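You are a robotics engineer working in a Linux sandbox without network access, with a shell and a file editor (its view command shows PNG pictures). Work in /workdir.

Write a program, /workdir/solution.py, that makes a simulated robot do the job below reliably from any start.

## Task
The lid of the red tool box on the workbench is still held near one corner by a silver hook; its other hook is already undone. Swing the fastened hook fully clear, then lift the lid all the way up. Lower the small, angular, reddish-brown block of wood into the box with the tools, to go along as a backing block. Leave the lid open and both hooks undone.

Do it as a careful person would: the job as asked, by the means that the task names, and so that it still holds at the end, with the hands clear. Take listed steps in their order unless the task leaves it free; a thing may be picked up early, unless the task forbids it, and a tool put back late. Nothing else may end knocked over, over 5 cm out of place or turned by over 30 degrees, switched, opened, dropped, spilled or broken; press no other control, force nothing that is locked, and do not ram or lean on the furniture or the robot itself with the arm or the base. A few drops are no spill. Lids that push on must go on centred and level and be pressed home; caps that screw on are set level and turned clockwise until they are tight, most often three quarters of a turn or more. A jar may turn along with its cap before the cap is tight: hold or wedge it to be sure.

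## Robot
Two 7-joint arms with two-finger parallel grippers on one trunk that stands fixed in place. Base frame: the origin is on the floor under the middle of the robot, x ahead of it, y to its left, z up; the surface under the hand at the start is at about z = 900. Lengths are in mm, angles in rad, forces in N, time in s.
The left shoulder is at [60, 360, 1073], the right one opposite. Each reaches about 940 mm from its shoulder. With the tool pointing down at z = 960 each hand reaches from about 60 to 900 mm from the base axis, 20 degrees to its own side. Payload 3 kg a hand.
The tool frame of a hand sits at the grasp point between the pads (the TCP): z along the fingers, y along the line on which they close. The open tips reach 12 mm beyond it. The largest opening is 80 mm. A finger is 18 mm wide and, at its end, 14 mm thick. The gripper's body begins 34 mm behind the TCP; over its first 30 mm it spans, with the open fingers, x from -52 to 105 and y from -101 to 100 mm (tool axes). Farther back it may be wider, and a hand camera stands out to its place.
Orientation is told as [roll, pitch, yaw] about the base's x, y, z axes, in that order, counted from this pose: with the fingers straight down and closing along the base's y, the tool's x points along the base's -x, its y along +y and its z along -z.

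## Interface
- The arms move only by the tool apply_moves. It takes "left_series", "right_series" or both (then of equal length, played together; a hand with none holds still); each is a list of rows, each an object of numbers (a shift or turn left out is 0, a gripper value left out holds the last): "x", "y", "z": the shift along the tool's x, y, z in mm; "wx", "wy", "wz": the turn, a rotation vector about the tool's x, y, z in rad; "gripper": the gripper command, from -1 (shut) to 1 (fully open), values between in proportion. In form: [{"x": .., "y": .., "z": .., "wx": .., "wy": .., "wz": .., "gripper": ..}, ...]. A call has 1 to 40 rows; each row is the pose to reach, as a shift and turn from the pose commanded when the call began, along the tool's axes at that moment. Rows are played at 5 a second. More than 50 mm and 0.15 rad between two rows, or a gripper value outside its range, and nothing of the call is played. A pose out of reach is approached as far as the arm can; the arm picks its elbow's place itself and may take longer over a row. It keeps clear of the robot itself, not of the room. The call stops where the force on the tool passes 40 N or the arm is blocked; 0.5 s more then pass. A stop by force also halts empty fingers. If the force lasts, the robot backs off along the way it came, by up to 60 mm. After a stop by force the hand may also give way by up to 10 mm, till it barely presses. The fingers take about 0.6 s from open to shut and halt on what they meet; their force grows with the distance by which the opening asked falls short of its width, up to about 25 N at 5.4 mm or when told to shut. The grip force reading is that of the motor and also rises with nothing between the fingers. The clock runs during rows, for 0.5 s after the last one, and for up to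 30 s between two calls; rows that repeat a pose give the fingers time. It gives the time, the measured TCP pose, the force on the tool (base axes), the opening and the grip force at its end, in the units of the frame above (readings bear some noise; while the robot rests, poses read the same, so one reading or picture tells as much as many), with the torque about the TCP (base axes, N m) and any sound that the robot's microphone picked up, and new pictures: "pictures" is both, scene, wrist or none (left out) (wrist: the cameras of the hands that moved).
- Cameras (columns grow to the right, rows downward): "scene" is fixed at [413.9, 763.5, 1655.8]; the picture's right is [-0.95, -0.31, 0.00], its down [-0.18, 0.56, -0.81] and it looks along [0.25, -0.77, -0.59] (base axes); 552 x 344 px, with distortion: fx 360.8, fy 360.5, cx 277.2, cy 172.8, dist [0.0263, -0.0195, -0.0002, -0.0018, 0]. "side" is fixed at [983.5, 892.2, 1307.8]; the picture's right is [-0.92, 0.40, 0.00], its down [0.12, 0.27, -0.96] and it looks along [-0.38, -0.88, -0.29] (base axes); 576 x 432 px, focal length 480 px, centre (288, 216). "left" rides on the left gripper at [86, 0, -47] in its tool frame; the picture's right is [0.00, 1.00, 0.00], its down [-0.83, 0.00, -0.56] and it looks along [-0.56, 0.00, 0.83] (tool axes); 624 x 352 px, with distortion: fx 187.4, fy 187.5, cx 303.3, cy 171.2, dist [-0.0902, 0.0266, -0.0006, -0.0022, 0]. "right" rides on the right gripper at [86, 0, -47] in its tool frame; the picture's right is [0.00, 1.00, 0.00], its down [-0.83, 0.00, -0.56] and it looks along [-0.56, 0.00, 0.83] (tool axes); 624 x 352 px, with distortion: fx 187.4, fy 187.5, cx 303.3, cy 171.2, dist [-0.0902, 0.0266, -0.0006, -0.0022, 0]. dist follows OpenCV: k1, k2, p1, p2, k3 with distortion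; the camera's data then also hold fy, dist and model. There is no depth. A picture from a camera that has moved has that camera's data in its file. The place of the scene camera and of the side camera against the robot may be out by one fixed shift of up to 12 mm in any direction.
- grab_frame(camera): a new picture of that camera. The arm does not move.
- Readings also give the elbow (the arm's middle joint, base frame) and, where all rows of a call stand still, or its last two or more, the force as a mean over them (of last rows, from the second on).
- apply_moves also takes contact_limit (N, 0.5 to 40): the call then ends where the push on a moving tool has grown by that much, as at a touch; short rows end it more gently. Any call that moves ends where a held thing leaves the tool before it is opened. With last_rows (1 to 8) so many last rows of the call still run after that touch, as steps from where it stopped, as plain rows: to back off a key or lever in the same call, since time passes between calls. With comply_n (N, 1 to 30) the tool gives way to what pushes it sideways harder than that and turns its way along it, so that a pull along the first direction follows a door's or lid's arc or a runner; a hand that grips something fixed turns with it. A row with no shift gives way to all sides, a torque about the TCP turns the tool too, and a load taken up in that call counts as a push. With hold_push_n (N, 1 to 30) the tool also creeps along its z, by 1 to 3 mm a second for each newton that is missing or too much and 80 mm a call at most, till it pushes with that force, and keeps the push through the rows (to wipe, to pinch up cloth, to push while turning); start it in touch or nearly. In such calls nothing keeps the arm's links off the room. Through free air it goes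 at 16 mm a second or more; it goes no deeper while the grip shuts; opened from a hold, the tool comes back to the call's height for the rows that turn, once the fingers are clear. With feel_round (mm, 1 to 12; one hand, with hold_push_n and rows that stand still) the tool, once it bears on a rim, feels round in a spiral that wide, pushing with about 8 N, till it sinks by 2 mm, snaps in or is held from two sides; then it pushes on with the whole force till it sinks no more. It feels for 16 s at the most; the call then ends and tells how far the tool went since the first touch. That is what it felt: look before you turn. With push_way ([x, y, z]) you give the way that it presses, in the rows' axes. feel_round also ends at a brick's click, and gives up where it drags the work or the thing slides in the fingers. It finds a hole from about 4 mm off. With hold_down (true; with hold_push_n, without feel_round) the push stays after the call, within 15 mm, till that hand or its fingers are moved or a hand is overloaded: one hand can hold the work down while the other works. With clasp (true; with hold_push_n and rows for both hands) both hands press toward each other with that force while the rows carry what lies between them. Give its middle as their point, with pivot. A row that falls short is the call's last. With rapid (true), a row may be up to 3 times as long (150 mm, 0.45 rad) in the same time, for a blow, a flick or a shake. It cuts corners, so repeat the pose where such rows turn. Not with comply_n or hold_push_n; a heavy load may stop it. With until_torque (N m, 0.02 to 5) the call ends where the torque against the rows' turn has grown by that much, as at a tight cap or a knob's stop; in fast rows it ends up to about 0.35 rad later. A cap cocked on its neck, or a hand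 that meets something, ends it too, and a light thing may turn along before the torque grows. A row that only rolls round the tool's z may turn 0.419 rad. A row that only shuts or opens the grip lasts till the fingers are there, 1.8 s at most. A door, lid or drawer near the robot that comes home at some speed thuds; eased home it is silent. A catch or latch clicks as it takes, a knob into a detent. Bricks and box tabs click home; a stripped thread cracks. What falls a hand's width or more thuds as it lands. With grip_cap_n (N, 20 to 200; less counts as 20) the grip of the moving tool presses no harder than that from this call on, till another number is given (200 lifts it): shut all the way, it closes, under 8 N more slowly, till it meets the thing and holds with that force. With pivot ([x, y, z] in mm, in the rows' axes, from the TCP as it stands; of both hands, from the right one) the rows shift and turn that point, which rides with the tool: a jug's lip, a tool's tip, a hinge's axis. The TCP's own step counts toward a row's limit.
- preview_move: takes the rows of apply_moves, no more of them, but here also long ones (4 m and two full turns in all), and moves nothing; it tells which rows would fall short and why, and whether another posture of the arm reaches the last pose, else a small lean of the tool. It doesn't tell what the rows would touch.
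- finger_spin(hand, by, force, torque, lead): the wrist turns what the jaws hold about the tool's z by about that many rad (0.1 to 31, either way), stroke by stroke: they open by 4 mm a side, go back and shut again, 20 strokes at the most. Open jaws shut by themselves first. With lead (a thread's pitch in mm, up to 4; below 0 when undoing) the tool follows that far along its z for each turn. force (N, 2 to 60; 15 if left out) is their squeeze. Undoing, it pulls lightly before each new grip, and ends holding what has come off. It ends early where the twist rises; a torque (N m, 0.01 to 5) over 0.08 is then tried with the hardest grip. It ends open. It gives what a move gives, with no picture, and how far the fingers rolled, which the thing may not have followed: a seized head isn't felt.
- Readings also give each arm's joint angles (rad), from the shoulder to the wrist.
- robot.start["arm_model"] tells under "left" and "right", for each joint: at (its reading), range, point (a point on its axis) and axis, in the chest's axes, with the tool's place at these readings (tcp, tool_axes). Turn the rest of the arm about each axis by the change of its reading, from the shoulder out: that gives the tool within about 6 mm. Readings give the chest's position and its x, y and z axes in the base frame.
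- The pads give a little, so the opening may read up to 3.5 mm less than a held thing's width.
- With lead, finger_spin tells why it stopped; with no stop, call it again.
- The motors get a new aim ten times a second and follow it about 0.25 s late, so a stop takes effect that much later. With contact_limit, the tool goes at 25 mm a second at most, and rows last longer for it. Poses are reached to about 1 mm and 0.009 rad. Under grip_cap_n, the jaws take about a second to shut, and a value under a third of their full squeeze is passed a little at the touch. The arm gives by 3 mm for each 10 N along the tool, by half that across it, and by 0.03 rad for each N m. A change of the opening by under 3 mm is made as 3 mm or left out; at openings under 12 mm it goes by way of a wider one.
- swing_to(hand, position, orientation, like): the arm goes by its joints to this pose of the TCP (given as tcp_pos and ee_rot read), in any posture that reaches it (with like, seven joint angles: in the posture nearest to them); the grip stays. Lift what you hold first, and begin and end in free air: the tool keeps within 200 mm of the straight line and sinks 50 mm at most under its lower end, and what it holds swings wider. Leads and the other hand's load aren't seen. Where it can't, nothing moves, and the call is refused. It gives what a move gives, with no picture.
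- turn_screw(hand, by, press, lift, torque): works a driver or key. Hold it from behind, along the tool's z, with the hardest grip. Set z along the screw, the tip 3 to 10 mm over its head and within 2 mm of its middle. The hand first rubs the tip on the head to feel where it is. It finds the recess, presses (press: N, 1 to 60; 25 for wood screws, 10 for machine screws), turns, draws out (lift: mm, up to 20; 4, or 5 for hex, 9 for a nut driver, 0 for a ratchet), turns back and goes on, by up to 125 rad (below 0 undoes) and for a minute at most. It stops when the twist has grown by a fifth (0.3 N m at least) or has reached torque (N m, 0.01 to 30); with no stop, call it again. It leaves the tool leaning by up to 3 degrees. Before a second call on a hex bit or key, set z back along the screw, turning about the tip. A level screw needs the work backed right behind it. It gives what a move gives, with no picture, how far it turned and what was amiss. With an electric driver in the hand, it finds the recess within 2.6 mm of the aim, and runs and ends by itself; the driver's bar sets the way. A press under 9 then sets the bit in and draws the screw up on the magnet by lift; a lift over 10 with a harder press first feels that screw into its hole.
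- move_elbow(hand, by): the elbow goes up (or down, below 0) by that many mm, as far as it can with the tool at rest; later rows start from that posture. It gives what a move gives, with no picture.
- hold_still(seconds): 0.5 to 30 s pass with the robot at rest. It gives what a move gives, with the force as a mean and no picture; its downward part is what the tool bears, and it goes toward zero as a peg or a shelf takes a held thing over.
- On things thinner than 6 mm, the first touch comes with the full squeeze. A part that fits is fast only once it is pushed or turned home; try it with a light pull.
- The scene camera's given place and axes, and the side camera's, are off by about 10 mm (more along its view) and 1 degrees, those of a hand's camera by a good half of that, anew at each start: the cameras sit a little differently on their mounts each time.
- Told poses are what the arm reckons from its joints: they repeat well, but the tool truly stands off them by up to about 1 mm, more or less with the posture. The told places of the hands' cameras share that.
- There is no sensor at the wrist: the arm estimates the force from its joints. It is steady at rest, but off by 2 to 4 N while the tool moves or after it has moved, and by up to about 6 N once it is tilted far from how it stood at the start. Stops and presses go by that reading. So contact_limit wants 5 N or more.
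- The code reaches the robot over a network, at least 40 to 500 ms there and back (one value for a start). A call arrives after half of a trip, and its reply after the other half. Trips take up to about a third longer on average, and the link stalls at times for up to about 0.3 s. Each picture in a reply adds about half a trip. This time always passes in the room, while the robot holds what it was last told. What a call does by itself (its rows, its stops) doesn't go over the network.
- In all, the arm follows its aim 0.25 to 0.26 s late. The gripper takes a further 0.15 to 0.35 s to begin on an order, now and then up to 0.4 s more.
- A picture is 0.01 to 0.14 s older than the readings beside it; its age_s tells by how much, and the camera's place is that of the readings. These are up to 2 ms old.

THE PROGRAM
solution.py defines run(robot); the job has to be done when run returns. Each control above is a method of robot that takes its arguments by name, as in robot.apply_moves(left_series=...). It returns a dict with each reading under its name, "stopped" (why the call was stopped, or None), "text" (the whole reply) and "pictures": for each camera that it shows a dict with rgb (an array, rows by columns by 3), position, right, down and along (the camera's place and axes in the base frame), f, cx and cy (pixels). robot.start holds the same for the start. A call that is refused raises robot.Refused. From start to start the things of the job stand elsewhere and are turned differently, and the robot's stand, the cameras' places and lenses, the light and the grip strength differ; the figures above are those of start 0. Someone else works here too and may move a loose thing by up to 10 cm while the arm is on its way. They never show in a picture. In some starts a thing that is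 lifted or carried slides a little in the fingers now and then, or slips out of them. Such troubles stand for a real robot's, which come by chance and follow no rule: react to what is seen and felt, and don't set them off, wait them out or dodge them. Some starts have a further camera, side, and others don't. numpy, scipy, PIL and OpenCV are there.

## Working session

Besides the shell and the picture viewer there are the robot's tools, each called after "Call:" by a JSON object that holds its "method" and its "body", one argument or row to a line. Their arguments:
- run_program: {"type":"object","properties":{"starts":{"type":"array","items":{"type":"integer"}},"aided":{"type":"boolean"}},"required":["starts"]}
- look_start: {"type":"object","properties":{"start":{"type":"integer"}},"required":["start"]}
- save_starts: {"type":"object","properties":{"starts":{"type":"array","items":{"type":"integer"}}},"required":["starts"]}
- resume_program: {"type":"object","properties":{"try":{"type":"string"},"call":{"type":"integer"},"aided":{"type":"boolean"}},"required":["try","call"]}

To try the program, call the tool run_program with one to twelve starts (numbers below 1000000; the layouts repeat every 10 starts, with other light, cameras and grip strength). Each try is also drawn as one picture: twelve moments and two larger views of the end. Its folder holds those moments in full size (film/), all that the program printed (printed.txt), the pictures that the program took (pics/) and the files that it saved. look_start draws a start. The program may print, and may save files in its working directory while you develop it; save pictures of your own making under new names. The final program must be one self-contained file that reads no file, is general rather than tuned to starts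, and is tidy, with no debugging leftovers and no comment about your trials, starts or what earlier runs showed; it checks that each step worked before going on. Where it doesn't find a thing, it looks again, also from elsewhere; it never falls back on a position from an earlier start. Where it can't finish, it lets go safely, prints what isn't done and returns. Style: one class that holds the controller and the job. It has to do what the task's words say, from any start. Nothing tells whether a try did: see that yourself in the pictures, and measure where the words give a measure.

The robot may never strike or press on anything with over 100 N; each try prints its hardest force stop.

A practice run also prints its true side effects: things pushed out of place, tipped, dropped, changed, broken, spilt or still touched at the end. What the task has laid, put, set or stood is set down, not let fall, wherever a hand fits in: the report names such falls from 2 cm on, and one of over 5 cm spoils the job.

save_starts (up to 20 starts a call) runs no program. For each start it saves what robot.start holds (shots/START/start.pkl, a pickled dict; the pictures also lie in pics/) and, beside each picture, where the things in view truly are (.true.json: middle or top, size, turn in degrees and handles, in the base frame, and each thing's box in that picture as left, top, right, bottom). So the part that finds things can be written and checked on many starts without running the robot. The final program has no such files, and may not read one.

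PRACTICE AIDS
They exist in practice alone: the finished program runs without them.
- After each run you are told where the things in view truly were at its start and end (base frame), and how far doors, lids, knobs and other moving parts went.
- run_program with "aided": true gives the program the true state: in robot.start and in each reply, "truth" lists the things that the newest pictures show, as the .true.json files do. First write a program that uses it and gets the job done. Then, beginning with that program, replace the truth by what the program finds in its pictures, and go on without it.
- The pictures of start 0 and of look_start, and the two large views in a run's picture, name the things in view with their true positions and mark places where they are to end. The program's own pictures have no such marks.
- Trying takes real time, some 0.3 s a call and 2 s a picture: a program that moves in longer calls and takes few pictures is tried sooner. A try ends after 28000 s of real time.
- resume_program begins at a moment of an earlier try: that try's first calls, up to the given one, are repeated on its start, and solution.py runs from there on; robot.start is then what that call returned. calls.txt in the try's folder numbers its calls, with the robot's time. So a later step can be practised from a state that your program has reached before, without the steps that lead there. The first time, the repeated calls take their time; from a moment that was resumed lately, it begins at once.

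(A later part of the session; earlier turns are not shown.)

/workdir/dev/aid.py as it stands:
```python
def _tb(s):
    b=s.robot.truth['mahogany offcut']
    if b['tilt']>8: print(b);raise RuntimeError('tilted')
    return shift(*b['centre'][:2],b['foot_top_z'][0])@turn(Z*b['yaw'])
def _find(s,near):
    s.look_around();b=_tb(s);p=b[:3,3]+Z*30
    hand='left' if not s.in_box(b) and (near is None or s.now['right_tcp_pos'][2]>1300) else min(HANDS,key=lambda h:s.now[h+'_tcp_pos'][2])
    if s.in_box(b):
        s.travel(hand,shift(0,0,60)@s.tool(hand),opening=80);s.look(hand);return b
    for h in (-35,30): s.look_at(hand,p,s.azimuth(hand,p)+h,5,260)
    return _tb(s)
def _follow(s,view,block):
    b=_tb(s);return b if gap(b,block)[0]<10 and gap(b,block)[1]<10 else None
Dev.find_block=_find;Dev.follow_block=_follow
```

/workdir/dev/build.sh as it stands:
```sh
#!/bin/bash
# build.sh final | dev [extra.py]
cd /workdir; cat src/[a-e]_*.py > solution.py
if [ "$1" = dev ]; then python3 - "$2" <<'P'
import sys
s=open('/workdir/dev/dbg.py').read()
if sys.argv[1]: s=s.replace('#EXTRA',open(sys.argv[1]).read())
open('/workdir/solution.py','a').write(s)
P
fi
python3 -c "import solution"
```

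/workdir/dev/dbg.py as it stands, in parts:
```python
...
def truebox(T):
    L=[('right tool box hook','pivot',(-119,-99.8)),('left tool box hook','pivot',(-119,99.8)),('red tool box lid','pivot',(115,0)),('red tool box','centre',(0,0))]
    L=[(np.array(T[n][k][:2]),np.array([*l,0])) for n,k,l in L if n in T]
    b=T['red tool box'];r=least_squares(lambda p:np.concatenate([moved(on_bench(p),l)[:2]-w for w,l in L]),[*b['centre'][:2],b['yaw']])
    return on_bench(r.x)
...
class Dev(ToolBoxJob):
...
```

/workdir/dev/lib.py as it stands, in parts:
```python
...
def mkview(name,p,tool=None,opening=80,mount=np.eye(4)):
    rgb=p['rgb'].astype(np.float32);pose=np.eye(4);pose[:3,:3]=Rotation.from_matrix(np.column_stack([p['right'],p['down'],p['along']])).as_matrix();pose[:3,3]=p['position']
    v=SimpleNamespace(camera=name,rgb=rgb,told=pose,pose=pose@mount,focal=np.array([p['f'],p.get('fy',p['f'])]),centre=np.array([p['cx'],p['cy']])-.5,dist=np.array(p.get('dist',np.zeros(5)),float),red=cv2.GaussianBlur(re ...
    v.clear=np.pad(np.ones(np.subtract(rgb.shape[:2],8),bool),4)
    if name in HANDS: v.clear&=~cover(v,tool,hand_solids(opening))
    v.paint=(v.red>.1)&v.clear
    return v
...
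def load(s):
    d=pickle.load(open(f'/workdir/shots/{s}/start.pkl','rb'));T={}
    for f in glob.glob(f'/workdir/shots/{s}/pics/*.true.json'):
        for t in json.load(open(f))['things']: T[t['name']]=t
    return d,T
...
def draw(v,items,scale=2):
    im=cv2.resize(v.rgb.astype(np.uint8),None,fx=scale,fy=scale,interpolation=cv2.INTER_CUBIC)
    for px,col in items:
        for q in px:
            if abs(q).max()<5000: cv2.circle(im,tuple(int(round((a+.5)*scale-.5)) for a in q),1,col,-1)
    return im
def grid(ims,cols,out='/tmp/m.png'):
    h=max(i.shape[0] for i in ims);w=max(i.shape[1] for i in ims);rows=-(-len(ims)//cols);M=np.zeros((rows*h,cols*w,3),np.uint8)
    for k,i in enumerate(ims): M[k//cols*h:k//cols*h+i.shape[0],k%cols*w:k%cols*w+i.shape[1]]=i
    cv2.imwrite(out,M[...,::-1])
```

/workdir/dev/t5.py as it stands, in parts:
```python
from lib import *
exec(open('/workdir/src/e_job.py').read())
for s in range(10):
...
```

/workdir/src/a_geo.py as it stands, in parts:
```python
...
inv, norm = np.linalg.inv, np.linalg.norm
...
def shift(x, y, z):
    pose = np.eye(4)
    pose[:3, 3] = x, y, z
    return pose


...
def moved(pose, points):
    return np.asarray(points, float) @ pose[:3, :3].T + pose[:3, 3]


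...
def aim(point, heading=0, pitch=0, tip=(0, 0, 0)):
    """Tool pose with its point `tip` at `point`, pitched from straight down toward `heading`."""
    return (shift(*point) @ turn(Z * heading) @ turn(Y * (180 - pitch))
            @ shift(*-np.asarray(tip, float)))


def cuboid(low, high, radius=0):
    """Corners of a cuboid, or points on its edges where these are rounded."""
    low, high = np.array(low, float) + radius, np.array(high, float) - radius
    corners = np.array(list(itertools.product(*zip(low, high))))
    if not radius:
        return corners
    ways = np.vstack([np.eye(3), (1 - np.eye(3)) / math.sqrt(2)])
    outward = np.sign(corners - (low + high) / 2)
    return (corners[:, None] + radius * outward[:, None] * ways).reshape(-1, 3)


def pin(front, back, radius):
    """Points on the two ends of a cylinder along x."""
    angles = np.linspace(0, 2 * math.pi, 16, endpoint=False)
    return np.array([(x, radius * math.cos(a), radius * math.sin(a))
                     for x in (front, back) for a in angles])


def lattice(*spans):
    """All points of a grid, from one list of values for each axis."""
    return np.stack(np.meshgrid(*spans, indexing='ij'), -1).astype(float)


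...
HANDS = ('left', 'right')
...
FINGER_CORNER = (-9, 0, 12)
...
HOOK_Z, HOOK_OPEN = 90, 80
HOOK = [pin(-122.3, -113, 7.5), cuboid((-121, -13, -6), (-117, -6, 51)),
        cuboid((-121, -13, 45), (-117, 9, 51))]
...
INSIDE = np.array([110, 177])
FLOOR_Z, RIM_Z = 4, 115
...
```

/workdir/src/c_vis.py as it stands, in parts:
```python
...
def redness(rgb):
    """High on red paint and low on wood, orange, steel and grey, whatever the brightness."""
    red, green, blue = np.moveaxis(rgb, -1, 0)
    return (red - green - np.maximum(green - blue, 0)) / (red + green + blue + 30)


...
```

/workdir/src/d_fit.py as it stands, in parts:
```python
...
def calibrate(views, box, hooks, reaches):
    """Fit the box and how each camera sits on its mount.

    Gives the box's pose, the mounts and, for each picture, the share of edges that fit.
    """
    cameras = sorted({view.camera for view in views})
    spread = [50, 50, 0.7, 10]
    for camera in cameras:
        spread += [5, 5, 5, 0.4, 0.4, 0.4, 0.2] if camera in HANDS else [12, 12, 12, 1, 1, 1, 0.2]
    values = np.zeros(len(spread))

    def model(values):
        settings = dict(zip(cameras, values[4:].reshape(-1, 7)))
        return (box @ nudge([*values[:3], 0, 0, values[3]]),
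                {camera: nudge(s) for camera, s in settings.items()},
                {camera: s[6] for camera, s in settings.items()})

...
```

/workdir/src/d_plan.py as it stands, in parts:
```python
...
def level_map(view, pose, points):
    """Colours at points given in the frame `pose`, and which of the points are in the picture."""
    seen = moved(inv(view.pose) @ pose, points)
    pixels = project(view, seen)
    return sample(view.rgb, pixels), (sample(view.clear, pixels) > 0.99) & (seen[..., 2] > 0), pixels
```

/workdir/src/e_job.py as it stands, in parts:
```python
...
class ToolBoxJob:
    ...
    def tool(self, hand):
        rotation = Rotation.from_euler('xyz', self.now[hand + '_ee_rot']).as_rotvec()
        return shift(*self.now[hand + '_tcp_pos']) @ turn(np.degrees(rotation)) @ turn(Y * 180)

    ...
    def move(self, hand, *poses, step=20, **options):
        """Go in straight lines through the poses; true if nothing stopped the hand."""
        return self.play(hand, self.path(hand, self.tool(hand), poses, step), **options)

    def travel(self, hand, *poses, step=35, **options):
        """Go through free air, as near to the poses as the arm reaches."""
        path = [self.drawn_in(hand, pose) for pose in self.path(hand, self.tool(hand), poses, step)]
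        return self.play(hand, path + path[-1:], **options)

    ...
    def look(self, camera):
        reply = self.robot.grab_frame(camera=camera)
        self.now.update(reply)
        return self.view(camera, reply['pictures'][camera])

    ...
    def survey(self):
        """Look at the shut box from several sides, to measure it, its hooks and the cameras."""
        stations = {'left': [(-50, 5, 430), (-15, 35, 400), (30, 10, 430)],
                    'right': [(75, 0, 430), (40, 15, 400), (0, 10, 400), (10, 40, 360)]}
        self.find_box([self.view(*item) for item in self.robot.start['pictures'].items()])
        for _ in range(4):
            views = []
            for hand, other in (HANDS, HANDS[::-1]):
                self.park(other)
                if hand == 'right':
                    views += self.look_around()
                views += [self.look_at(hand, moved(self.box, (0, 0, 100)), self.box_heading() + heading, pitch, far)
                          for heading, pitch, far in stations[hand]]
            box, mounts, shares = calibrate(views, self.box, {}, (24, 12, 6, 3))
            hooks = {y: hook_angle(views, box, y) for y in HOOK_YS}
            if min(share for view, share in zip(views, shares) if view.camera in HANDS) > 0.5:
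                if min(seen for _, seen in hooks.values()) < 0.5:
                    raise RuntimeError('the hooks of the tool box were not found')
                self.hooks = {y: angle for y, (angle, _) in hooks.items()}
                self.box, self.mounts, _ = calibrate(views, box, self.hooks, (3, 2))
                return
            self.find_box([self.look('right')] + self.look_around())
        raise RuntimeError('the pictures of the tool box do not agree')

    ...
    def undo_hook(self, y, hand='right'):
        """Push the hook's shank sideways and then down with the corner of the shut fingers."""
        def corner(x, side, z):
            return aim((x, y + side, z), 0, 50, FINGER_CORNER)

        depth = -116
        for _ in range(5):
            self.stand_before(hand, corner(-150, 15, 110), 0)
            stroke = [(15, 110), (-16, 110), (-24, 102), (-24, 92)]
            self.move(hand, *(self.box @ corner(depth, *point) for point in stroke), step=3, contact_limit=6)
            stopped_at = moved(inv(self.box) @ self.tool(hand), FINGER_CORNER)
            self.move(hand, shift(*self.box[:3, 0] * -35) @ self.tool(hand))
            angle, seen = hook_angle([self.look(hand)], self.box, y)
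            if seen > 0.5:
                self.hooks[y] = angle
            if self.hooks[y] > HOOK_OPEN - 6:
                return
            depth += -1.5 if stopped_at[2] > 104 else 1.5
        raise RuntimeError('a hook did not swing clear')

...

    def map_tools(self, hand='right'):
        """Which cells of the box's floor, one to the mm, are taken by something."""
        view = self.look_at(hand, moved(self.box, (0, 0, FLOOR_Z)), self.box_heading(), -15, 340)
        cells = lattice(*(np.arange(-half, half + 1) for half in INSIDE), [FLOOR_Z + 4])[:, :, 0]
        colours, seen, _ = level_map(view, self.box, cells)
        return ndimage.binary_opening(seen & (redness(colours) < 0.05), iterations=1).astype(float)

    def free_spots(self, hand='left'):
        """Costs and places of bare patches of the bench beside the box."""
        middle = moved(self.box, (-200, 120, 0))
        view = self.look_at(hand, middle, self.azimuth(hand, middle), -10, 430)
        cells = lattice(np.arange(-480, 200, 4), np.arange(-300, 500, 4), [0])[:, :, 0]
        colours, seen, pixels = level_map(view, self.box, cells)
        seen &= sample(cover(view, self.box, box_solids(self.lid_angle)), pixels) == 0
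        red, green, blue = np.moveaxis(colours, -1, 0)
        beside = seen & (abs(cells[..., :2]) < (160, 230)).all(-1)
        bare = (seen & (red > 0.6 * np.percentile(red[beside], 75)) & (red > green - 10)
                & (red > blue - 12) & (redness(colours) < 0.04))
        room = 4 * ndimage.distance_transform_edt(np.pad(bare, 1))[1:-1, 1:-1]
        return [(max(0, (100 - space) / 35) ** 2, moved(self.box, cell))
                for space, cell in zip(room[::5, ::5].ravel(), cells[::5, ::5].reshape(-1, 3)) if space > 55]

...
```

View /tmp/m1.png

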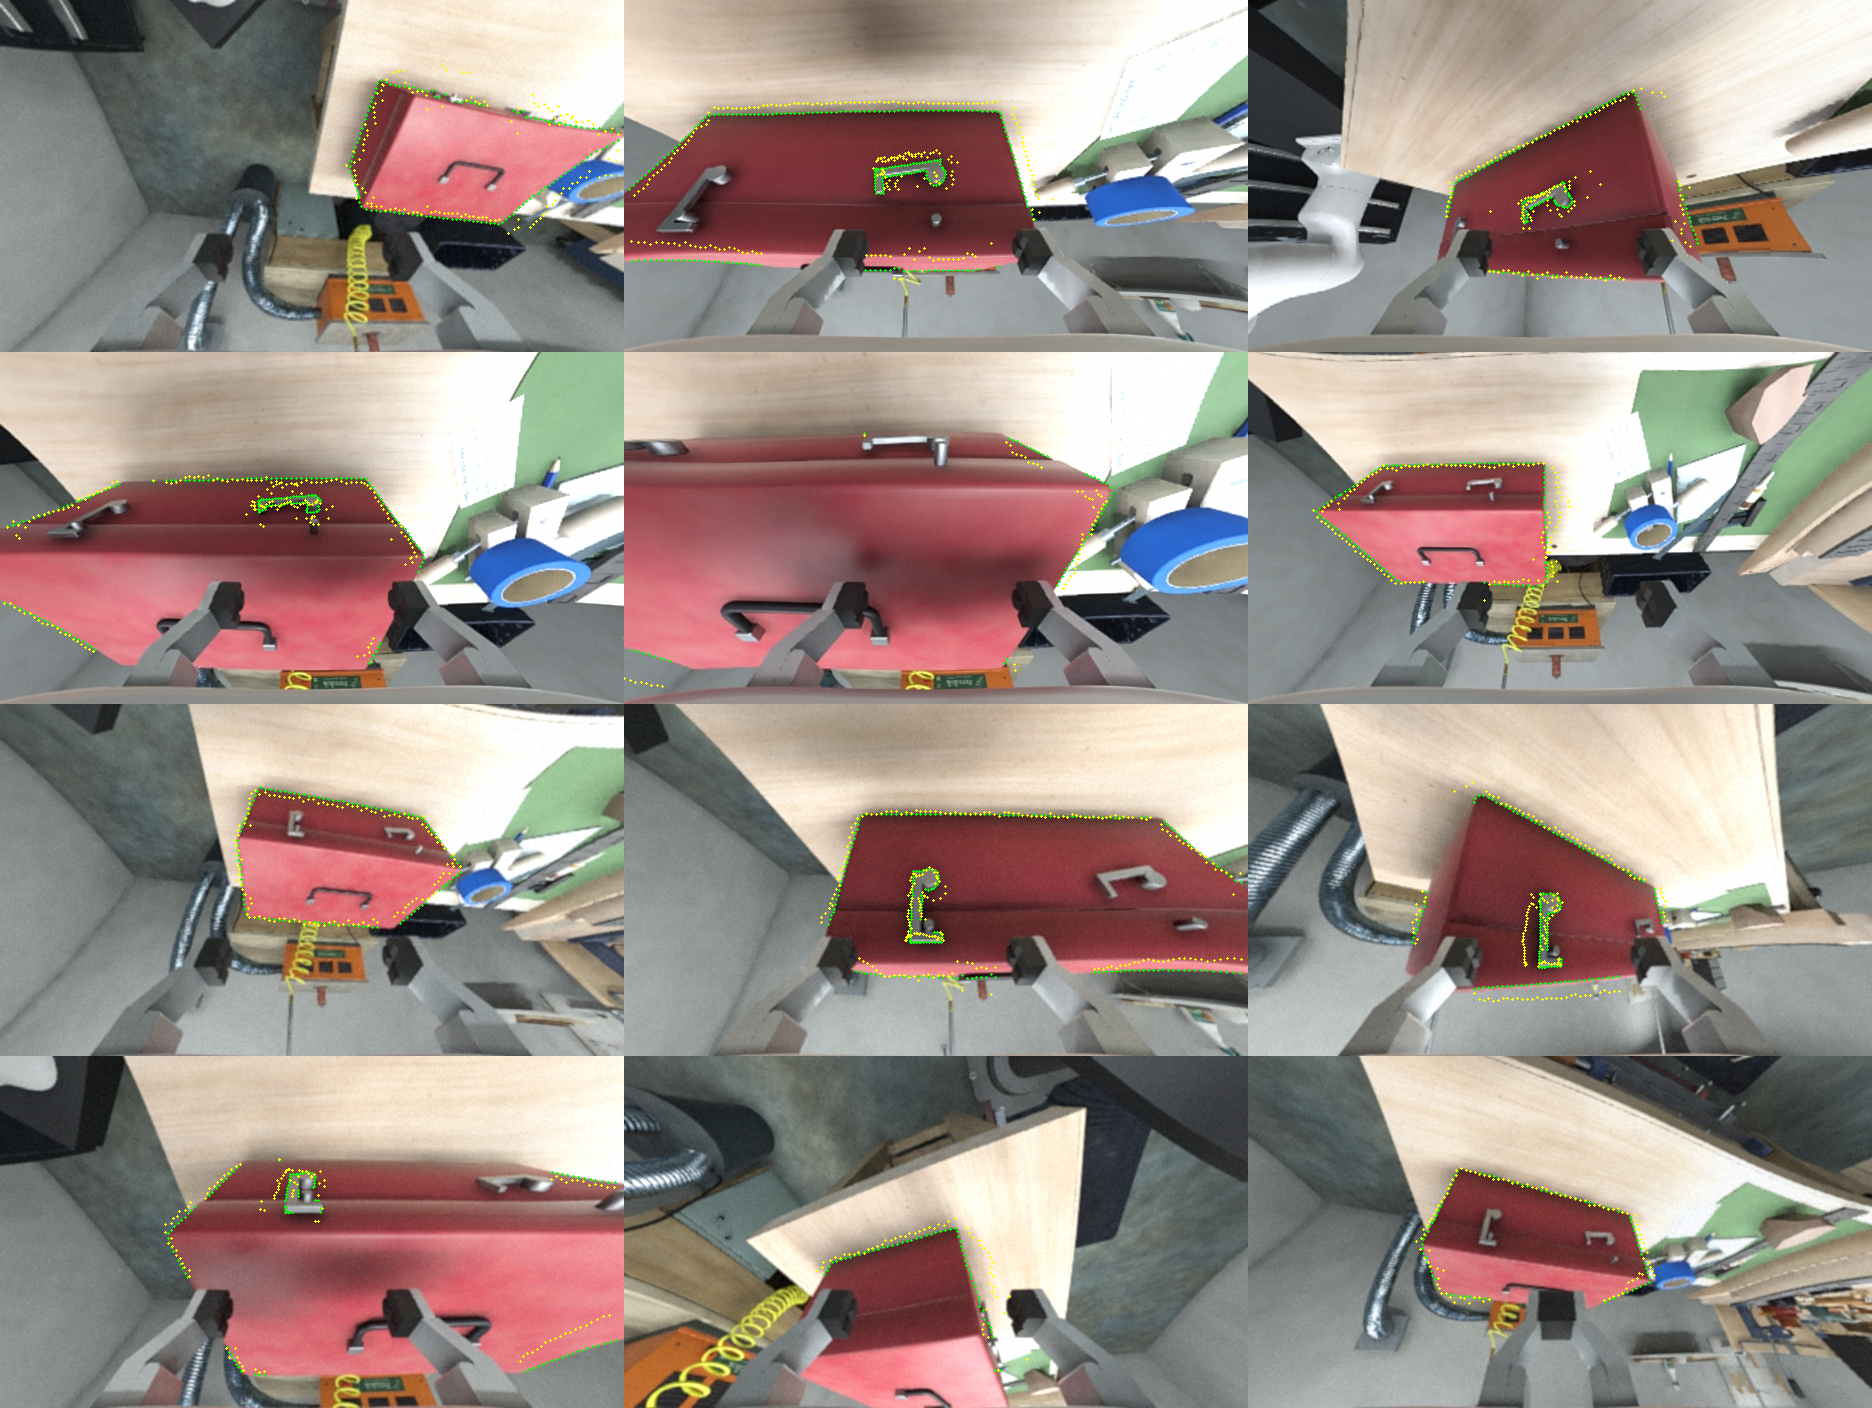

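```bash
cd /workdir/src; python3 - <<'E'
p='a_geo.py';s=open(p).read()
a=s.index("def cuboid");b=s.index("def pin(")
s=s[:a]+'''def cuboid(low, high):
    return np.array(list(itertools.product(*zip(low, high))), float)


def casing(half_x, half_y, rings, radius=6.5):
    """Points on a box with rounded corners; each ring is a height and how far it is set in."""
    return np.array([(x * (half_x - radius + (radius - inset) * math.cos(angle)),
                      y * (half_y - radius + (radius - inset) * math.sin(angle)), z)
                     for x, y in itertools.product((-1, 1), repeat=2)
                     for angle in np.radians((0, 45, 90)) for z, inset in rings])


'''+s[b:]
a=s.index("BODY = ");b=s.index("HINGE = ")
s=s[:a]+'''BODY = casing(112.5, 179.8, [(0.8, 3.5), (1.8, 1), (4.3, 0), (116, 0)])
LID = casing(113.4, 181, [(116, 0), (152.7, 0), (154.7, 0.8), (155.5, 2.8)])
'''+s[b:]
a=s.index("HOOK = [");b=s.index("PEG_X")
s=s[:a]+'''HOOK = [pin(-122.4, -113, 8), cuboid((-121, -13.2, -6.3), (-120, -5.4, 51.3)),
        cuboid((-121, -13.2, 44.8), (-120, 9.4, 51.3))]
'''+s[b:]
open(p,'w').write(s)
p='d_fit.py';s=open(p).read()
s=s.replace("[5, 5, 5, 0.4, 0.4, 0.4, 0.2] if camera in HANDS else [12, 12, 12, 1, 1, 1, 0.2]","[5, 5, 8, 0.4, 0.4, 0.4, 0.2] if camera in HANDS else [10, 10, 16, 1, 1, 1, 0.2]").replace("[50, 50, 0.7, 10]","[50, 50, 0.2, 10]").replace("< 300:","< 220:")
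open(p,'w').write(s)
p='e_job.py';s=open(p).read()
s=s.replace('''            self.move(hand, shift(*self.box[:3, 0] * -35) @ self.tool(hand))
''','''            self.travel(hand, shift(*self.box[:3, 0] * -25) @ self.tool(hand), self.box @ corner(-160, 0, 165), step=20)
''')
s=s.replace("""{'left': [(-50, 5, 430), (-15, 35, 400), (30, 10, 430)],
                    'right': [(75, 0, 430), (40, 15, 400), (0, 10, 400), (10, 40, 360)]}""","""{'left': [(-60, 0, 380), (-30, 40, 380), (5, 25, 340), (45, 5, 380)],
                    'right': [(85, -5, 380), (45, 25, 380), (0, 0, 360), (10, 45, 320)]}""")
open(p,'w').write(s)
E
../dev/build.sh dev /workdir/dev/aid.py
```

```text
(no output)
```

Call:
{"method": "run_program", "body": {
  "starts": [20,21],
  "aided": true
}}

```text
start 20: the program ran to its end; ended at 155 s after 81 calls; force stops 0; side effects: none; picture: runs/008_start20/film.png
truly, at the start (base frame, mm): right tool box hook middle [501.0, -145.0, 1007.0], turned to 0.0 degrees (shut 0.0, open 80.0); red tool box lid middle [659.0, -159.0, 1049.0], turned to -0.0 degrees (shut 0.0, open 105.0); mahogany offcut middle [882.0, 373.0, 933.0], turned -180.0 degrees; red tool box middle [659.0, -160.0, 957.0], turned -47.0 degrees; left tool box hook middle [637.0, -17.0, 988.0], turned to 80.0 degrees (shut 0.0, open 80.0)
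truly, at the end (base frame, mm): right tool box hook middle [492.0, -154.0, 988.0], turned to 80.0 degrees (shut 0.0, open 80.0); red tool box lid middle [780.0, -289.0, 1118.0], turned to 105.0 degrees (shut 0.0, open 105.0); mahogany offcut middle [679.0, -169.0, 945.0], turned 162.0 degrees; red tool box middle [659.0, -160.0, 957.0], turned -47.0 degrees
truly, parts that move: right tool box hook turns from 0 (shut) to 80 (open) degrees: 0 at the start, 0 to 80 on the way, 80 at the end; red tool box lid turns from 0 (shut) to 105 (open) degrees: -0 at the start, -0 to 105 on the way, 105 at the end; left tool box hook turns from 0 (shut) to 80 (open) degrees: 80 at the start, 80 to 80 on the way, 80 at the end; outer handscrew handle turns from 0 (shut) to 360 (open) degrees: -0 at the start, -0 to -0 on the way, -0 at the end; blue bar clamp pad slides from 0 (shut) to 25 (open) mm: -0 at the start, -0 to -0 on the way, -0 at the end; blue bar clamp handle turns from 0 (shut) to 360 (open) degrees: -0 at the start, -0 to -0 on the way, -0 at the end; blue bar clamp jaw slides from 0 (shut) to 420 (open) mm: 0 at the start, 0 to 0 on the way, 0 at the end; grey bar clamp handle turns from 0 (shut) to 360 (open) degrees: 0 at the start, 0 to 0 on the way, 0 at the end
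) left cost 1.06 w 53.0 held [  -3.3    3.4   46.  -169.    37.5   29.8] target(box) [  32.4    6.1    4.    -0.    -0.  -155. ]
> pick
 [61] 119.9 left n=11 p[ 857.4  383.  1101.6] F[-0.1 -0.5 -0.2] op 80.0 q[-0.1  0.7  0.1  1.1  0.1  1.  -0.5]
 [62] 121.5 left n=5 p[ 857.   382.7 1032.6] F[ 0.2  0.9 -0.1] op 80.0 q[-0.1  0.7  0.1  1.3  0.2  0.9 -0.6]
> follow_block
< follow_block (0.0s) [ 882.  373.  902.   -0.   -0. -180.] truth {'name': 'mahogany offcut', 'centre': [882.0, 373.0, 933.0], 'size': [95.0, 57.0, 61.0], 'yaw': -180.0, 'tilt': 0, 'foot_top_z': [902.0, 963.0]}
 [64] 123.2 left n=4 p[871.5 375.2 990.2] F[ 0.2  0.8 -0.9] op 80.0 q[-0.1  0.8  0.1  1.2  0.1  0.9 -0.6]
> follow_block
< follow_block (0.0s) [ 882.  373.  902.   -0.   -0. -180.] truth {'name': 'mahogany offcut', 'centre': [882.0, 373.0, 933.0], 'size': [95.0, 57.0, 61.0], 'yaw': -180.0, 'tilt': 0, 'foot_top_z': [902.0, 963.0]}
 [66] 125.8 left n=9 p[884.9 369.9 948. ] F[-0.1  0.6 -0.7] op 80.0 q[-0.1  0.9  0.1  1.1  0.1  0.8 -0.6]
 [67] 127.7 left n=1 p[885.  369.9 948.1] F[ 0.1  0.5 -0.5] op 53.8 q[-0.1  0.9  0.1  1.1  0.1  0.8 -0.6]
< pick (0.1s)  -> True
> carry
 [68] 130.6 left n=11 p[ 885.   369.9 1087.5] F[ 0.4  0.8 -3.6] op 53.8 q[-0.1  0.8  0.1  0.9  0.1  1.1 -0.5]
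 [70] 136.8 left n=27 p[ 688.  -184.9 1089.1] F[ 0.6  0.5 -1.8] op 53.8 q[ 0.6  0.8  0.2  0.9 -0.1  1.1 -0.1]
< carry (0.1s)  -> True
> set_down
 [72] 142.9 left n=26 p[ 688.7 -183.6  966. ] F[ 0.5 -0.4  1.5] op 53.8 q[ 0.6  0.9  0.2  1.1 -0.2  0.8 -0. ]
 [74] 144.4 left n=12 p[ 688.6 -183.6  965.9] F[ 0.9 -0.8 -0.2] op 53.8 q[ 0.6  0.9  0.2  1.1 -0.2  0.8 -0. ] stopped in row 3 (left hand): the force on the tool changed by as much as was asked; the commanded pose now lies on the row's line, as far along as th
 [75] 145.6 left n=1 p[ 688.6 -183.6  965.9] F[ 1.  -0.5 -0.5] op 70.7 q[ 0.6  0.9  0.2  1.1 -0.2  0.8 -0. ]
 [77] 148.2 left n=9 p[ 688.7 -184.3 1075.6] F[-0.3  0.7 -1.3] op 70.7 q[ 0.6  0.8  0.2  1.  -0.1  1.  -0.1]
< set_down (0.1s) [ 687.1 -179.2  919.9   -0.5   -0.1  158.5] truth {'name': 'mahogany offcut', 'centre': [679.0, -169.0, 945.0], 'size': [95.0, 57.0, 61.0], 'yaw': 162.0, 'tilt': 27, 'foot_top_z': [892.0, 997.0]}
> find_block
{'name': 'mahogany offcut', 'centre': [679.0, -169.0, 945.0], 'size': [95.0, 57.0, 61.0], 'yaw': 162.0, 'tilt': 27, 'foot_top_z': [892.0, 997.0]}
Not done: tilted
 [81] 154.7 left n=26 p[ 330.2  358.9 1335.9] F[-0.9 -0.6 -2. ] op 70.7 q[ 0.2 -0.8 -0.1  2.1 -0.1  1.9  0.1]

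start 21: the program ran to its end; ended at 126 s after 66 calls; force stops 0; side effects: none; picture: runs/008_start21/film.png
truly, at the start (base frame, mm): right tool box hook middle [455.0, -81.0, 1007.0], turned to 0.0 degrees (shut 0.0, open 80.0); red tool box lid middle [612.0, -65.0, 1049.0], turned to -0.0 degrees (shut 0.0, open 105.0); mahogany offcut middle [834.0, 302.0, 933.0], turned -115.0 degrees; red tool box middle [612.0, -65.0, 957.0], turned -36.0 degrees; left tool box hook middle [564.0, 71.0, 988.0], turned to 80.0 degrees (shut 0.0, open 80.0)
truly, at the end (base frame, mm): right tool box hook middle [447.0, -92.0, 988.0], turned to 80.0 degrees (shut 0.0, open 80.0); red tool box lid middle [756.0, -168.0, 1118.0], turned to 105.0 degrees (shut 0.0, open 105.0); mahogany offcut middle [628.0, -85.0, 947.0], turned 172.0 degrees; red tool box middle [612.0, -65.0, 957.0], turned -36.0 degrees
truly, parts that move: right tool box hook turns from 0 (shut) to 80 (open) degrees: 0 at the start, 0 to 80 on the way, 80 at the end; red tool box lid turns from 0 (shut) to 105 (open) degrees: -0 at the start, -0 to 105 on the way, 105 at the end; left tool box hook turns from 0 (shut) to 80 (open) degrees: 80 at the start, 80 to 80 on the way, 80 at the end; blue bar clamp pad slides from 0 (shut) to 25 (open) mm: -0 at the start, -0 to -0 on the way, -0 at the end; blue bar clamp handle turns from 0 (shut) to 360 (open) degrees: -0 at the start, -0 to -0 on the way, -0 at the end; blue bar clamp jaw slides from 0 (shut) to 420 (open) mm: 0 at the start, 0 to 0 on the way, 0 at the end; grey bar clamp handle turns from 0 (shut) to 360 (open) degrees: 0 at the start, 0 to 0 on the way, 0 at the end; grey bar clamp pad slides from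 0 (shut) to 25 (open) mm: 0 at the start, 0 to 0 on the way, 0 at the end
> plan
< plan (10.2s) left cost 0.14 w 53.0 held [  -3.3    3.4   46.  -174.5   38.7    7.6] target(box) [  38.5   -8.6    4.    -0.    -0.  -155. ]
> pick
 [46] 94.3 left n=3 p[ 824.5  299.3 1106.9] F[-0.1  1.7 -1. ] op 79.9 q[ 0.   0.8  0.2  0.8 -0.2  1.5  0.8]
 [47] 95.8 left n=5 p[ 832.   298.5 1037.8] F[ 0.3 -2.1 -1.4] op 79.9 q[ 0.   0.8  0.1  1.  -0.2  1.3  0.8]
> follow_block
< follow_block (0.0s) [ 834.  302.  902.   -0.   -0. -115.] truth {'name': 'mahogany offcut', 'centre': [834.0, 302.0, 933.0], 'size': [95.0, 57.0, 61.0], 'yaw': -115.0, 'tilt': 0, 'foot_top_z': [902.0, 963.0]}
 [49] 97.3 left n=4 p[836.  301.2 993.1] F[-0.3  0.5 -0.5] op 79.9 q[ 0.   0.8  0.1  1.1 -0.2  1.2  0.9]
> follow_block
< follow_block (0.0s) [ 834.  302.  902.   -0.   -0. -115.] truth {'name': 'mahogany offcut', 'centre': [834.0, 302.0, 933.0], 'size': [95.0, 57.0, 61.0], 'yaw': -115.0, 'tilt': 0, 'foot_top_z': [902.0, 963.0]}
 [51] 100.0 left n=10 p[838.6 303.1 947.4] F[ 1.8 -1.2  0.6] op 79.9 q[ 0.   0.9  0.1  1.1 -0.2  1.1  0.9]
 [52] 101.9 left n=1 p[838.5 303.4 947.5] F[ 1.2 -0.7  0.2] op 53.7 q[ 0.   0.9  0.1  1.1 -0.2  1.1  0.9]
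< pick (0.1s)  -> True
> carry
 [53] 104.8 left n=11 p[ 832.1  303.  1087.9] F[-0.8 -0.5 -0.9] op 53.5 q[ 0.   0.8  0.1  0.8 -0.2  1.4  0.8]
 [55] 109.7 left n=21 p[ 640.7  -96.6 1088.7] F[ 0.9 -3.7 -1.4] op 53.5 q[ 0.3  0.6  0.5  1.2 -0.3  1.3  0.2]
< carry (0.1s)  -> True
> set_down
 [57] 115.4 left n=25 p[641.1 -97.7 966.9] F[ 1.5 -2.2  0.6] op 53.5 q[ 0.3  0.7  0.5  1.4 -0.4  1.   0.2]
 [59] 116.7 left n=11 p[640.9 -97.6 966.7] F[ 1.7 -1.  -0.2] op 53.5 q[ 0.3  0.7  0.5  1.4 -0.4  1.   0.2] stopped in row 3 (left hand): the force on the tool changed by as much as was asked; the commanded pose now lies on the row's line, as far along as th
 [60] 117.9 left n=1 p[641.1 -98.1 966.8] F[ 1.  -1.2 -0.5] op 71.3 q[ 0.3  0.7  0.5  1.4 -0.4  1.   0.2]
 [62] 120.4 left n=9 p[ 641.2  -97.9 1076.6] F[ 0.2  1.7 -1.5] op 71.3 q[ 0.3  0.6  0.5  1.2 -0.3  1.3  0.2]
< set_down (0.1s) [638.4 -93.7 920.7  -0.3   0.2 169.2] truth {'name': 'mahogany offcut', 'centre': [628.0, -85.0, 947.0], 'size': [95.0, 57.0, 61.0], 'yaw': 172.0, 'tilt': 19, 'foot_top_z': [900.0, 994.0]}
> find_block
{'name': 'mahogany offcut', 'centre': [628.0, -85.0, 947.0], 'size': [95.0, 57.0, 61.0], 'yaw': 172.0, 'tilt': 19, 'foot_top_z': [900.0, 994.0]}
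Not done: tilted
 [66] 125.9 left n=23 p[ 330.8  359.8 1334.7] F[ 0.3 -2.  -0.8] op 71.3 q[-0.1 -0.8  0.   2.1  0.   1.9 -0.1]
```

```bash
cd /workdir/dev; cat >> lib.py <<'E'
def runlog(name):
    log=pickle.load(open(f'/workdir/runs/{name}/log.pkl','rb'))
    final=log[-1]['mounts']
    for l in log: l['v']=mkview(l['cam'],l['pic'],l['tool'],l['opening'],final.get(l['cam'],np.eye(4)))
    return log
E
cat > t6.py <<'E'
from lib import *
ims=[]
for r in sys.argv[1:]:
    log=runlog(r)
    for l in log:
        v=l['v']
        if l['stage']=='map_tools':
            cells = lattice(*(np.arange(-half, half + 1) for half in INSIDE), [FLOOR_Z + 4])[:, :, 0]
            c,seen,_=level_map(v,l['box'],cells);rd=redness(c)
            ims+=[draw(v,[],1),np.hstack([c.astype(np.uint8),np.repeat((rd*1000).clip(0,255).astype(np.uint8)[...,None],3,-1)])[:,:624]]
            print(c[170,60],c[148,120],c[190,120],c[110,340],rd[170,60],rd[148,120])
        if l['stage']=='free_spots': ims.append(draw(v,[],1))
grid(ims,3)
E
python3 t6.py 008_start20 008_start21; grep -E "^< (surv|follow_box|undo|open)" ../runs/008*/printed.txt | cut -c1-420; sed -n 14,45p ../runs/008_start20/printed.txt | cut -c1-200
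```

```text
[105.32  51.37  59.12] [169.31 100.63  68.19] [125.57  66.75  44.31] [138.09  87.43  99.04] 0.2194602751851432 0.09843734233868649
[143.46  72.3   76.54] [189.   104.86  67.16] [159.96  80.21  49.95] [174.49 111.29 117.29] 0.22077587954936784 0.11876207414335502
../runs/008_start20/printed.txt:< survey (7.4s) box err [ 0.7  0.3 -1.4  0.   0.  -0.1] hooks {-100: np.int64(-2), 100: np.int64(76)} {'left': array([-1.5,  0.6,  8.4, -0. , -0.7, -0.1]), 'right': array([-2.7,  4.4, -2.6,  0.3,  0.2, -0.1]), 'scene': array([-1.5, -2.2, 15.5,  1.3, -0.7,  0.2]), 'side': array([-1. , -4.6, 10. , -0.2,  0.4, -0.7])}
../runs/008_start20/printed.txt:< follow_box (0.1s) box err [ 1.7  0.8 -1.4  0.   0.  -0. ] -> True
../runs/008_start20/printed.txt:< follow_box (0.1s) box err [ 2.2  0.8 -1.4  0.   0.  -0.1] -> True
../runs/008_start20/printed.txt:< follow_box (0.1s) box err [ 3.   0.3 -1.4  0.   0.  -0.5] -> True
../runs/008_start20/printed.txt:< follow_box (0.1s) box err [ 3.  -0.2 -1.4  0.   0.  -0.4] -> True
../runs/008_start20/printed.txt:< undo_hook (0.8s) {-100: np.int64(76), 100: np.int64(76)} 0 {'right tool box': 80.0, 'red tool box l': -0.0, 'left tool box ': 80.0, 'outer handscre': -0.0, 'blue bar clamp': 0.0, 'grey bar clamp': 0.0}
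../runs/008_start20/printed.txt:< follow_box (0.1s) box err [ 3.4 -0.4 -1.4  0.   0.  -0.5] -> True
../runs/008_start20/printed.txt:< follow_box (0.1s) box err [ 0.4 -0.2 -1.4  0.   0.   0.2] -> False
../runs/008_start20/printed.txt:< open_lid (0.3s) {-100: np.int64(76), 100: np.int64(76)} 105 {'right tool box': 80.0, 'red tool box l': 105.0, 'left tool box ': 80.0, 'outer handscre': -0.0, 'blue bar clamp': 0.0, 'grey bar clamp': 0.0}
../runs/008_start21/printed.txt:< survey (8.7s) box err [-0.7  0.5  0.3  0.   0.   0. ] hooks {-100: np.int64(0), 100: np.int64(76)} {'left': array([ 0.5,  1. ,  8.1, -0.3,  0.3,  0.3]), 'right': array([-1.6,  2.1,  9.7,  0.4,  0.4,  0. ]), 'scene': array([-0.7,  3.4, -8.7, -0.3,  0.9,  0.1]), 'side': array([-5.6,  3.1, -0.8,  0.3, -0.6,  0.8])}
../runs/008_start21/printed.txt:< follow_box (0.1s) box err [-0.6  0.1  0.3  0.   0.   0.2] -> True
../runs/008_start21/printed.txt:< undo_hook (0.2s) {-100: np.int64(78), 100: np.int64(76)} 0 {'right tool box': 80.0, 'red tool box l': -0.0, 'left tool box ': 80.0, 'blue bar clamp': 0.0, 'grey bar clamp': 0.0}
../runs/008_start21/printed.txt:< follow_box (0.1s) box err [-0.4 -0.3  0.3  0.   0.   0.1] -> True
../runs/008_start21/printed.txt:< follow_box (0.1s) box err [-0.2  0.7  0.3  0.   0.   0.1] -> True
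../runs/008_start21/printed.txt:< open_lid (0.4s) {-100: np.int64(78), 100: np.int64(76)} 105 {'right tool box': 80.0, 'red tool box l': 105.0, 'left tool box ': 80.0, 'blue bar clamp': 0.0, 'grey bar clamp': 0.0}
< survey (7.4s) box err [ 0.7  0.3 -1.4  0.   0.  -0.1] hooks {-100: np.int64(-2), 100: np.int64(76)} {'left': array([-1.5,  0.6,  8.4, -0. , -0.7, -0.1]), 'right': array([-2.7,  4.4, -2.6,  0.3,  0.2
> undo_hook
 [21] 39.8 right n=5 p[ 484.   -98.5 1008.7] F[-1.1 -1.2  1.7] op 0.0 q[-0.8 -0.3  1.5  2.4 -0.8  1.   2.1]
> follow_box
< follow_box (0.1s) box err [ 1.7  0.8 -1.4  0.   0.  -0. ] -> True
 [23] 44.2 right n=31 p[ 503.  -130.1 1009.8] F[-1.3  0.8 -0.3] op 0.0 q[-0.8 -0.6  1.5  2.4 -0.4  0.7  1.8] stopped in row 17 (right hand): the force on the tool changed by as much as was asked; the 
 [24] 46.0 right n=6 p[ 468.1 -101.2 1064.1] F[-1.5 -0.7 -1.1] op 0.0 q[-0.6 -0.6  1.3  2.4 -0.4  0.9  1.7]
 [26] 47.4 right n=3 p[ 486.   -99.7 1009.7] F[-1.2 -0.7  0.9] op 0.0 q[-0.8 -0.6  1.5  2.4 -0.3  0.8  1.8]
> follow_box
< follow_box (0.1s) box err [ 2.2  0.8 -1.4  0.   0.  -0.1] -> True
 [28] 51.8 right n=30 p[ 500.7 -130.1 1008.9] F[-0.3 -0.6 -0.5] op 0.0 q[-0.8 -0.6  1.5  2.4 -0.4  0.7  1.8] stopped in row 17 (right hand): the force on the tool changed by as much as was asked; the 
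 [29] 53.6 right n=6 p[ 468.2 -101.6 1064.8] F[-2.1  0.6 -0.7] op 0.0 q[-0.6 -0.6  1.3  2.4 -0.3  0.9  1.7]
 [31] 55.0 right n=3 p[ 486.7  -99.7 1009.5] F[-2.8 -0.9  0.6] op 0.0 q[-0.8 -0.6  1.5  2.4 -0.3  0.8  1.8]
> follow_box
< follow_box (0.1s) box err [ 3.   0.3 -1.4  0.   0.  -0.5] -> True
 [33] 60.4 right n=30 p[ 489.2 -138.  1009.4] F[-1.3  0.7  0.8] op 0.0 q[-0.8 -0.6  1.4  2.5 -0.4  0.7  1.8] stopped in row 22 (right hand): the force on the tool changed by as much as was asked; the 
 [34] 62.2 right n=6 p[ 469.6 -101.7 1064.9] F[-2.9 -1.7  1.6] op 0.0 q[-0.6 -0.7  1.3  2.4 -0.3  0.9  1.7]
 [36] 63.6 right n=3 p[ 486.1  -99.1 1009.2] F[-0.5  0.6  0.2] op 0.0 q[-0.8 -0.6  1.5  2.4 -0.3  0.8  1.8]
> follow_box
< follow_box (0.1s) box err [ 3.  -0.2 -1.4  0.   0.  -0.4] -> True
 [38] 70.7 right n=30 p[ 477.4 -147.8  996.3] F[-1.5  0.9  0.1] op 0.0 q[-0.7 -0.7  1.4  2.5 -0.3  0.7  1.8] stopped in row 30 (right hand): the force on the tool changed by as much as was asked; the 
 [39] 72.7 right n=7 p[ 469.4 -103.2 1064.2] F[-0.7 -0.7  0.2] op 0.0 q[-0.6 -0.7  1.3  2.4 -0.3  0.9  1.7]
< undo_hook (0.8s) {-100: np.int64(76), 100: np.int64(76)} 0 {'right tool box': 80.0, 'red tool box l': -0.0, 'left tool box ': 80.0, 'outer handscre': -0.0, 'blue bar clamp': 0.0, 'grey bar clamp': 0
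> open_lid
 [41] 74.1 right n=3 p[ 480.6 -114.4 1033.3] F[-1.8 -1.9  0.6] op 23.9 q[-0.7 -0.8  1.5  2.4 -0.3  0.8  1.8]
> follow_box
< follow_box (0.1s) box err [ 3.4 -0.4 -1.4  0.   0.  -0.5] -> True
 [43] 77.0 right n=8 p[ 498.1 -133.5 1033.4] F[-3.8  0.   0.2] op 23.9 q[-0.8 -0.8  1.5  2.4 -0.4  0.7  1.8] stopped in row 8 (right hand): the force on the tool changed by as much as was asked; the c
 [44] 78.4 right n=1 p[ 497.8 -133.7 1033.4] F[-3.9 -0.9  0. ] op 6.8 q[-0.8 -0.8  1.5  2.4 -0.4  0.7  1.8]
 [45] 87.1 right n=40 p[ 715.1 -365.3 1248.3] F[0.9 1.4 1.6] op 6.7 q[-0.7  0.3  0.9  1.4 -0.5  1.4  1. ]
 [46] 88.7 right n=1 p[ 715.3 -365.5 1248.3] F[-3.  -0.7  0.7] op 23.8 q[-0.7  0.3  0.9  1.4 -0.5  1.4  1. ]
 [47] 90.2 right n=4 p[ 707.  -358.7 1287.7] F[-0.3  0.6 -2.5] op 23.8 q[-0.6  0.3  0.9  1.3 -0.5  1.5  1. ]
```

View /tmp/m.png

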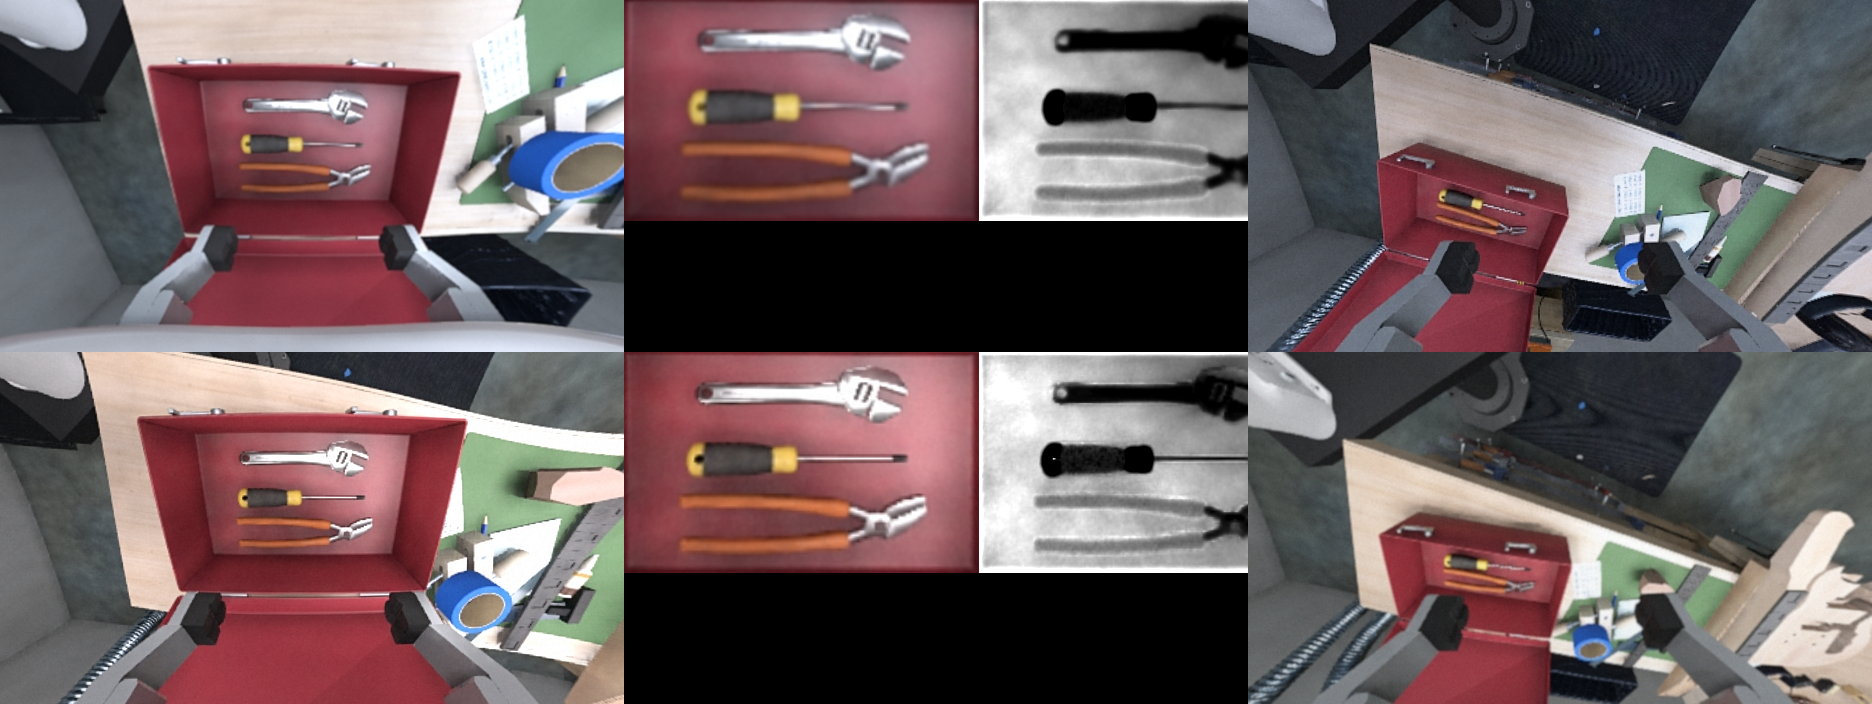

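```bash
cd /workdir/dev; python3 - <<'E'
import pickle
for l in pickle.load(open('../runs/008_start20/log.pkl','rb')):
    if l['stage']=='undo_hook': print(l['n'],l['truth']['right tool box hook']['now'],l['truth']['right tool box hook']['pivot'],l['truth']['red tool box']['centre'])
E
cat > x1.py <<'E'
def _run(s):
    s.box=truebox(s.robot.truth) if 'red tool box lid' in s.robot.truth and len(s.robot.truth)>3 else None
    s.look('scene');s.box=truebox(s.robot.truth);h='right'
    def corner(x, side, z): return s.box@aim((x, -100 + side, z), 0, 50, FINGER_CORNER)
    s.travel(h,corner(-150,15,110),opening=0);s.move(h,corner(-116,15,110),step=3)
    import io,contextlib
    for v in list(range(12,-20,-2)):
        with contextlib.redirect_stdout(io.StringIO()):
            s.move(h,corner(-116,v,110),step=3);s.look(h)
        print(v,moved(inv(s.box)@s.tool(h),FINGER_CORNER),np.array(s.now['right_ft_force'])@s.box[:3,:3],s.robot.truth['right tool box hook']['now'])
    s.travel(h,corner(-160,-20,130))
Dev.run=_run
E
./build.sh dev /workdir/dev/x1.py
```

```text
22 0.0 [505.0, -142.0, 990.0] [659.0, -160.0, 957.0]
25 4.1 [505.0, -142.0, 990.0] [659.0, -160.0, 957.0]
27 4.1 [505.0, -142.0, 990.0] [659.0, -160.0, 957.0]
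30 21.5 [505.0, -142.0, 990.0] [659.0, -160.0, 957.0]
32 21.5 [505.0, -142.0, 990.0] [659.0, -160.0, 957.0]
35 50.0 [505.0, -142.0, 990.0] [659.0, -160.0, 957.0]
37 50.0 [505.0, -142.0, 990.0] [659.0, -160.0, 957.0]
40 80.0 [505.0, -142.0, 990.0] [659.0, -160.0, 957.0]
```

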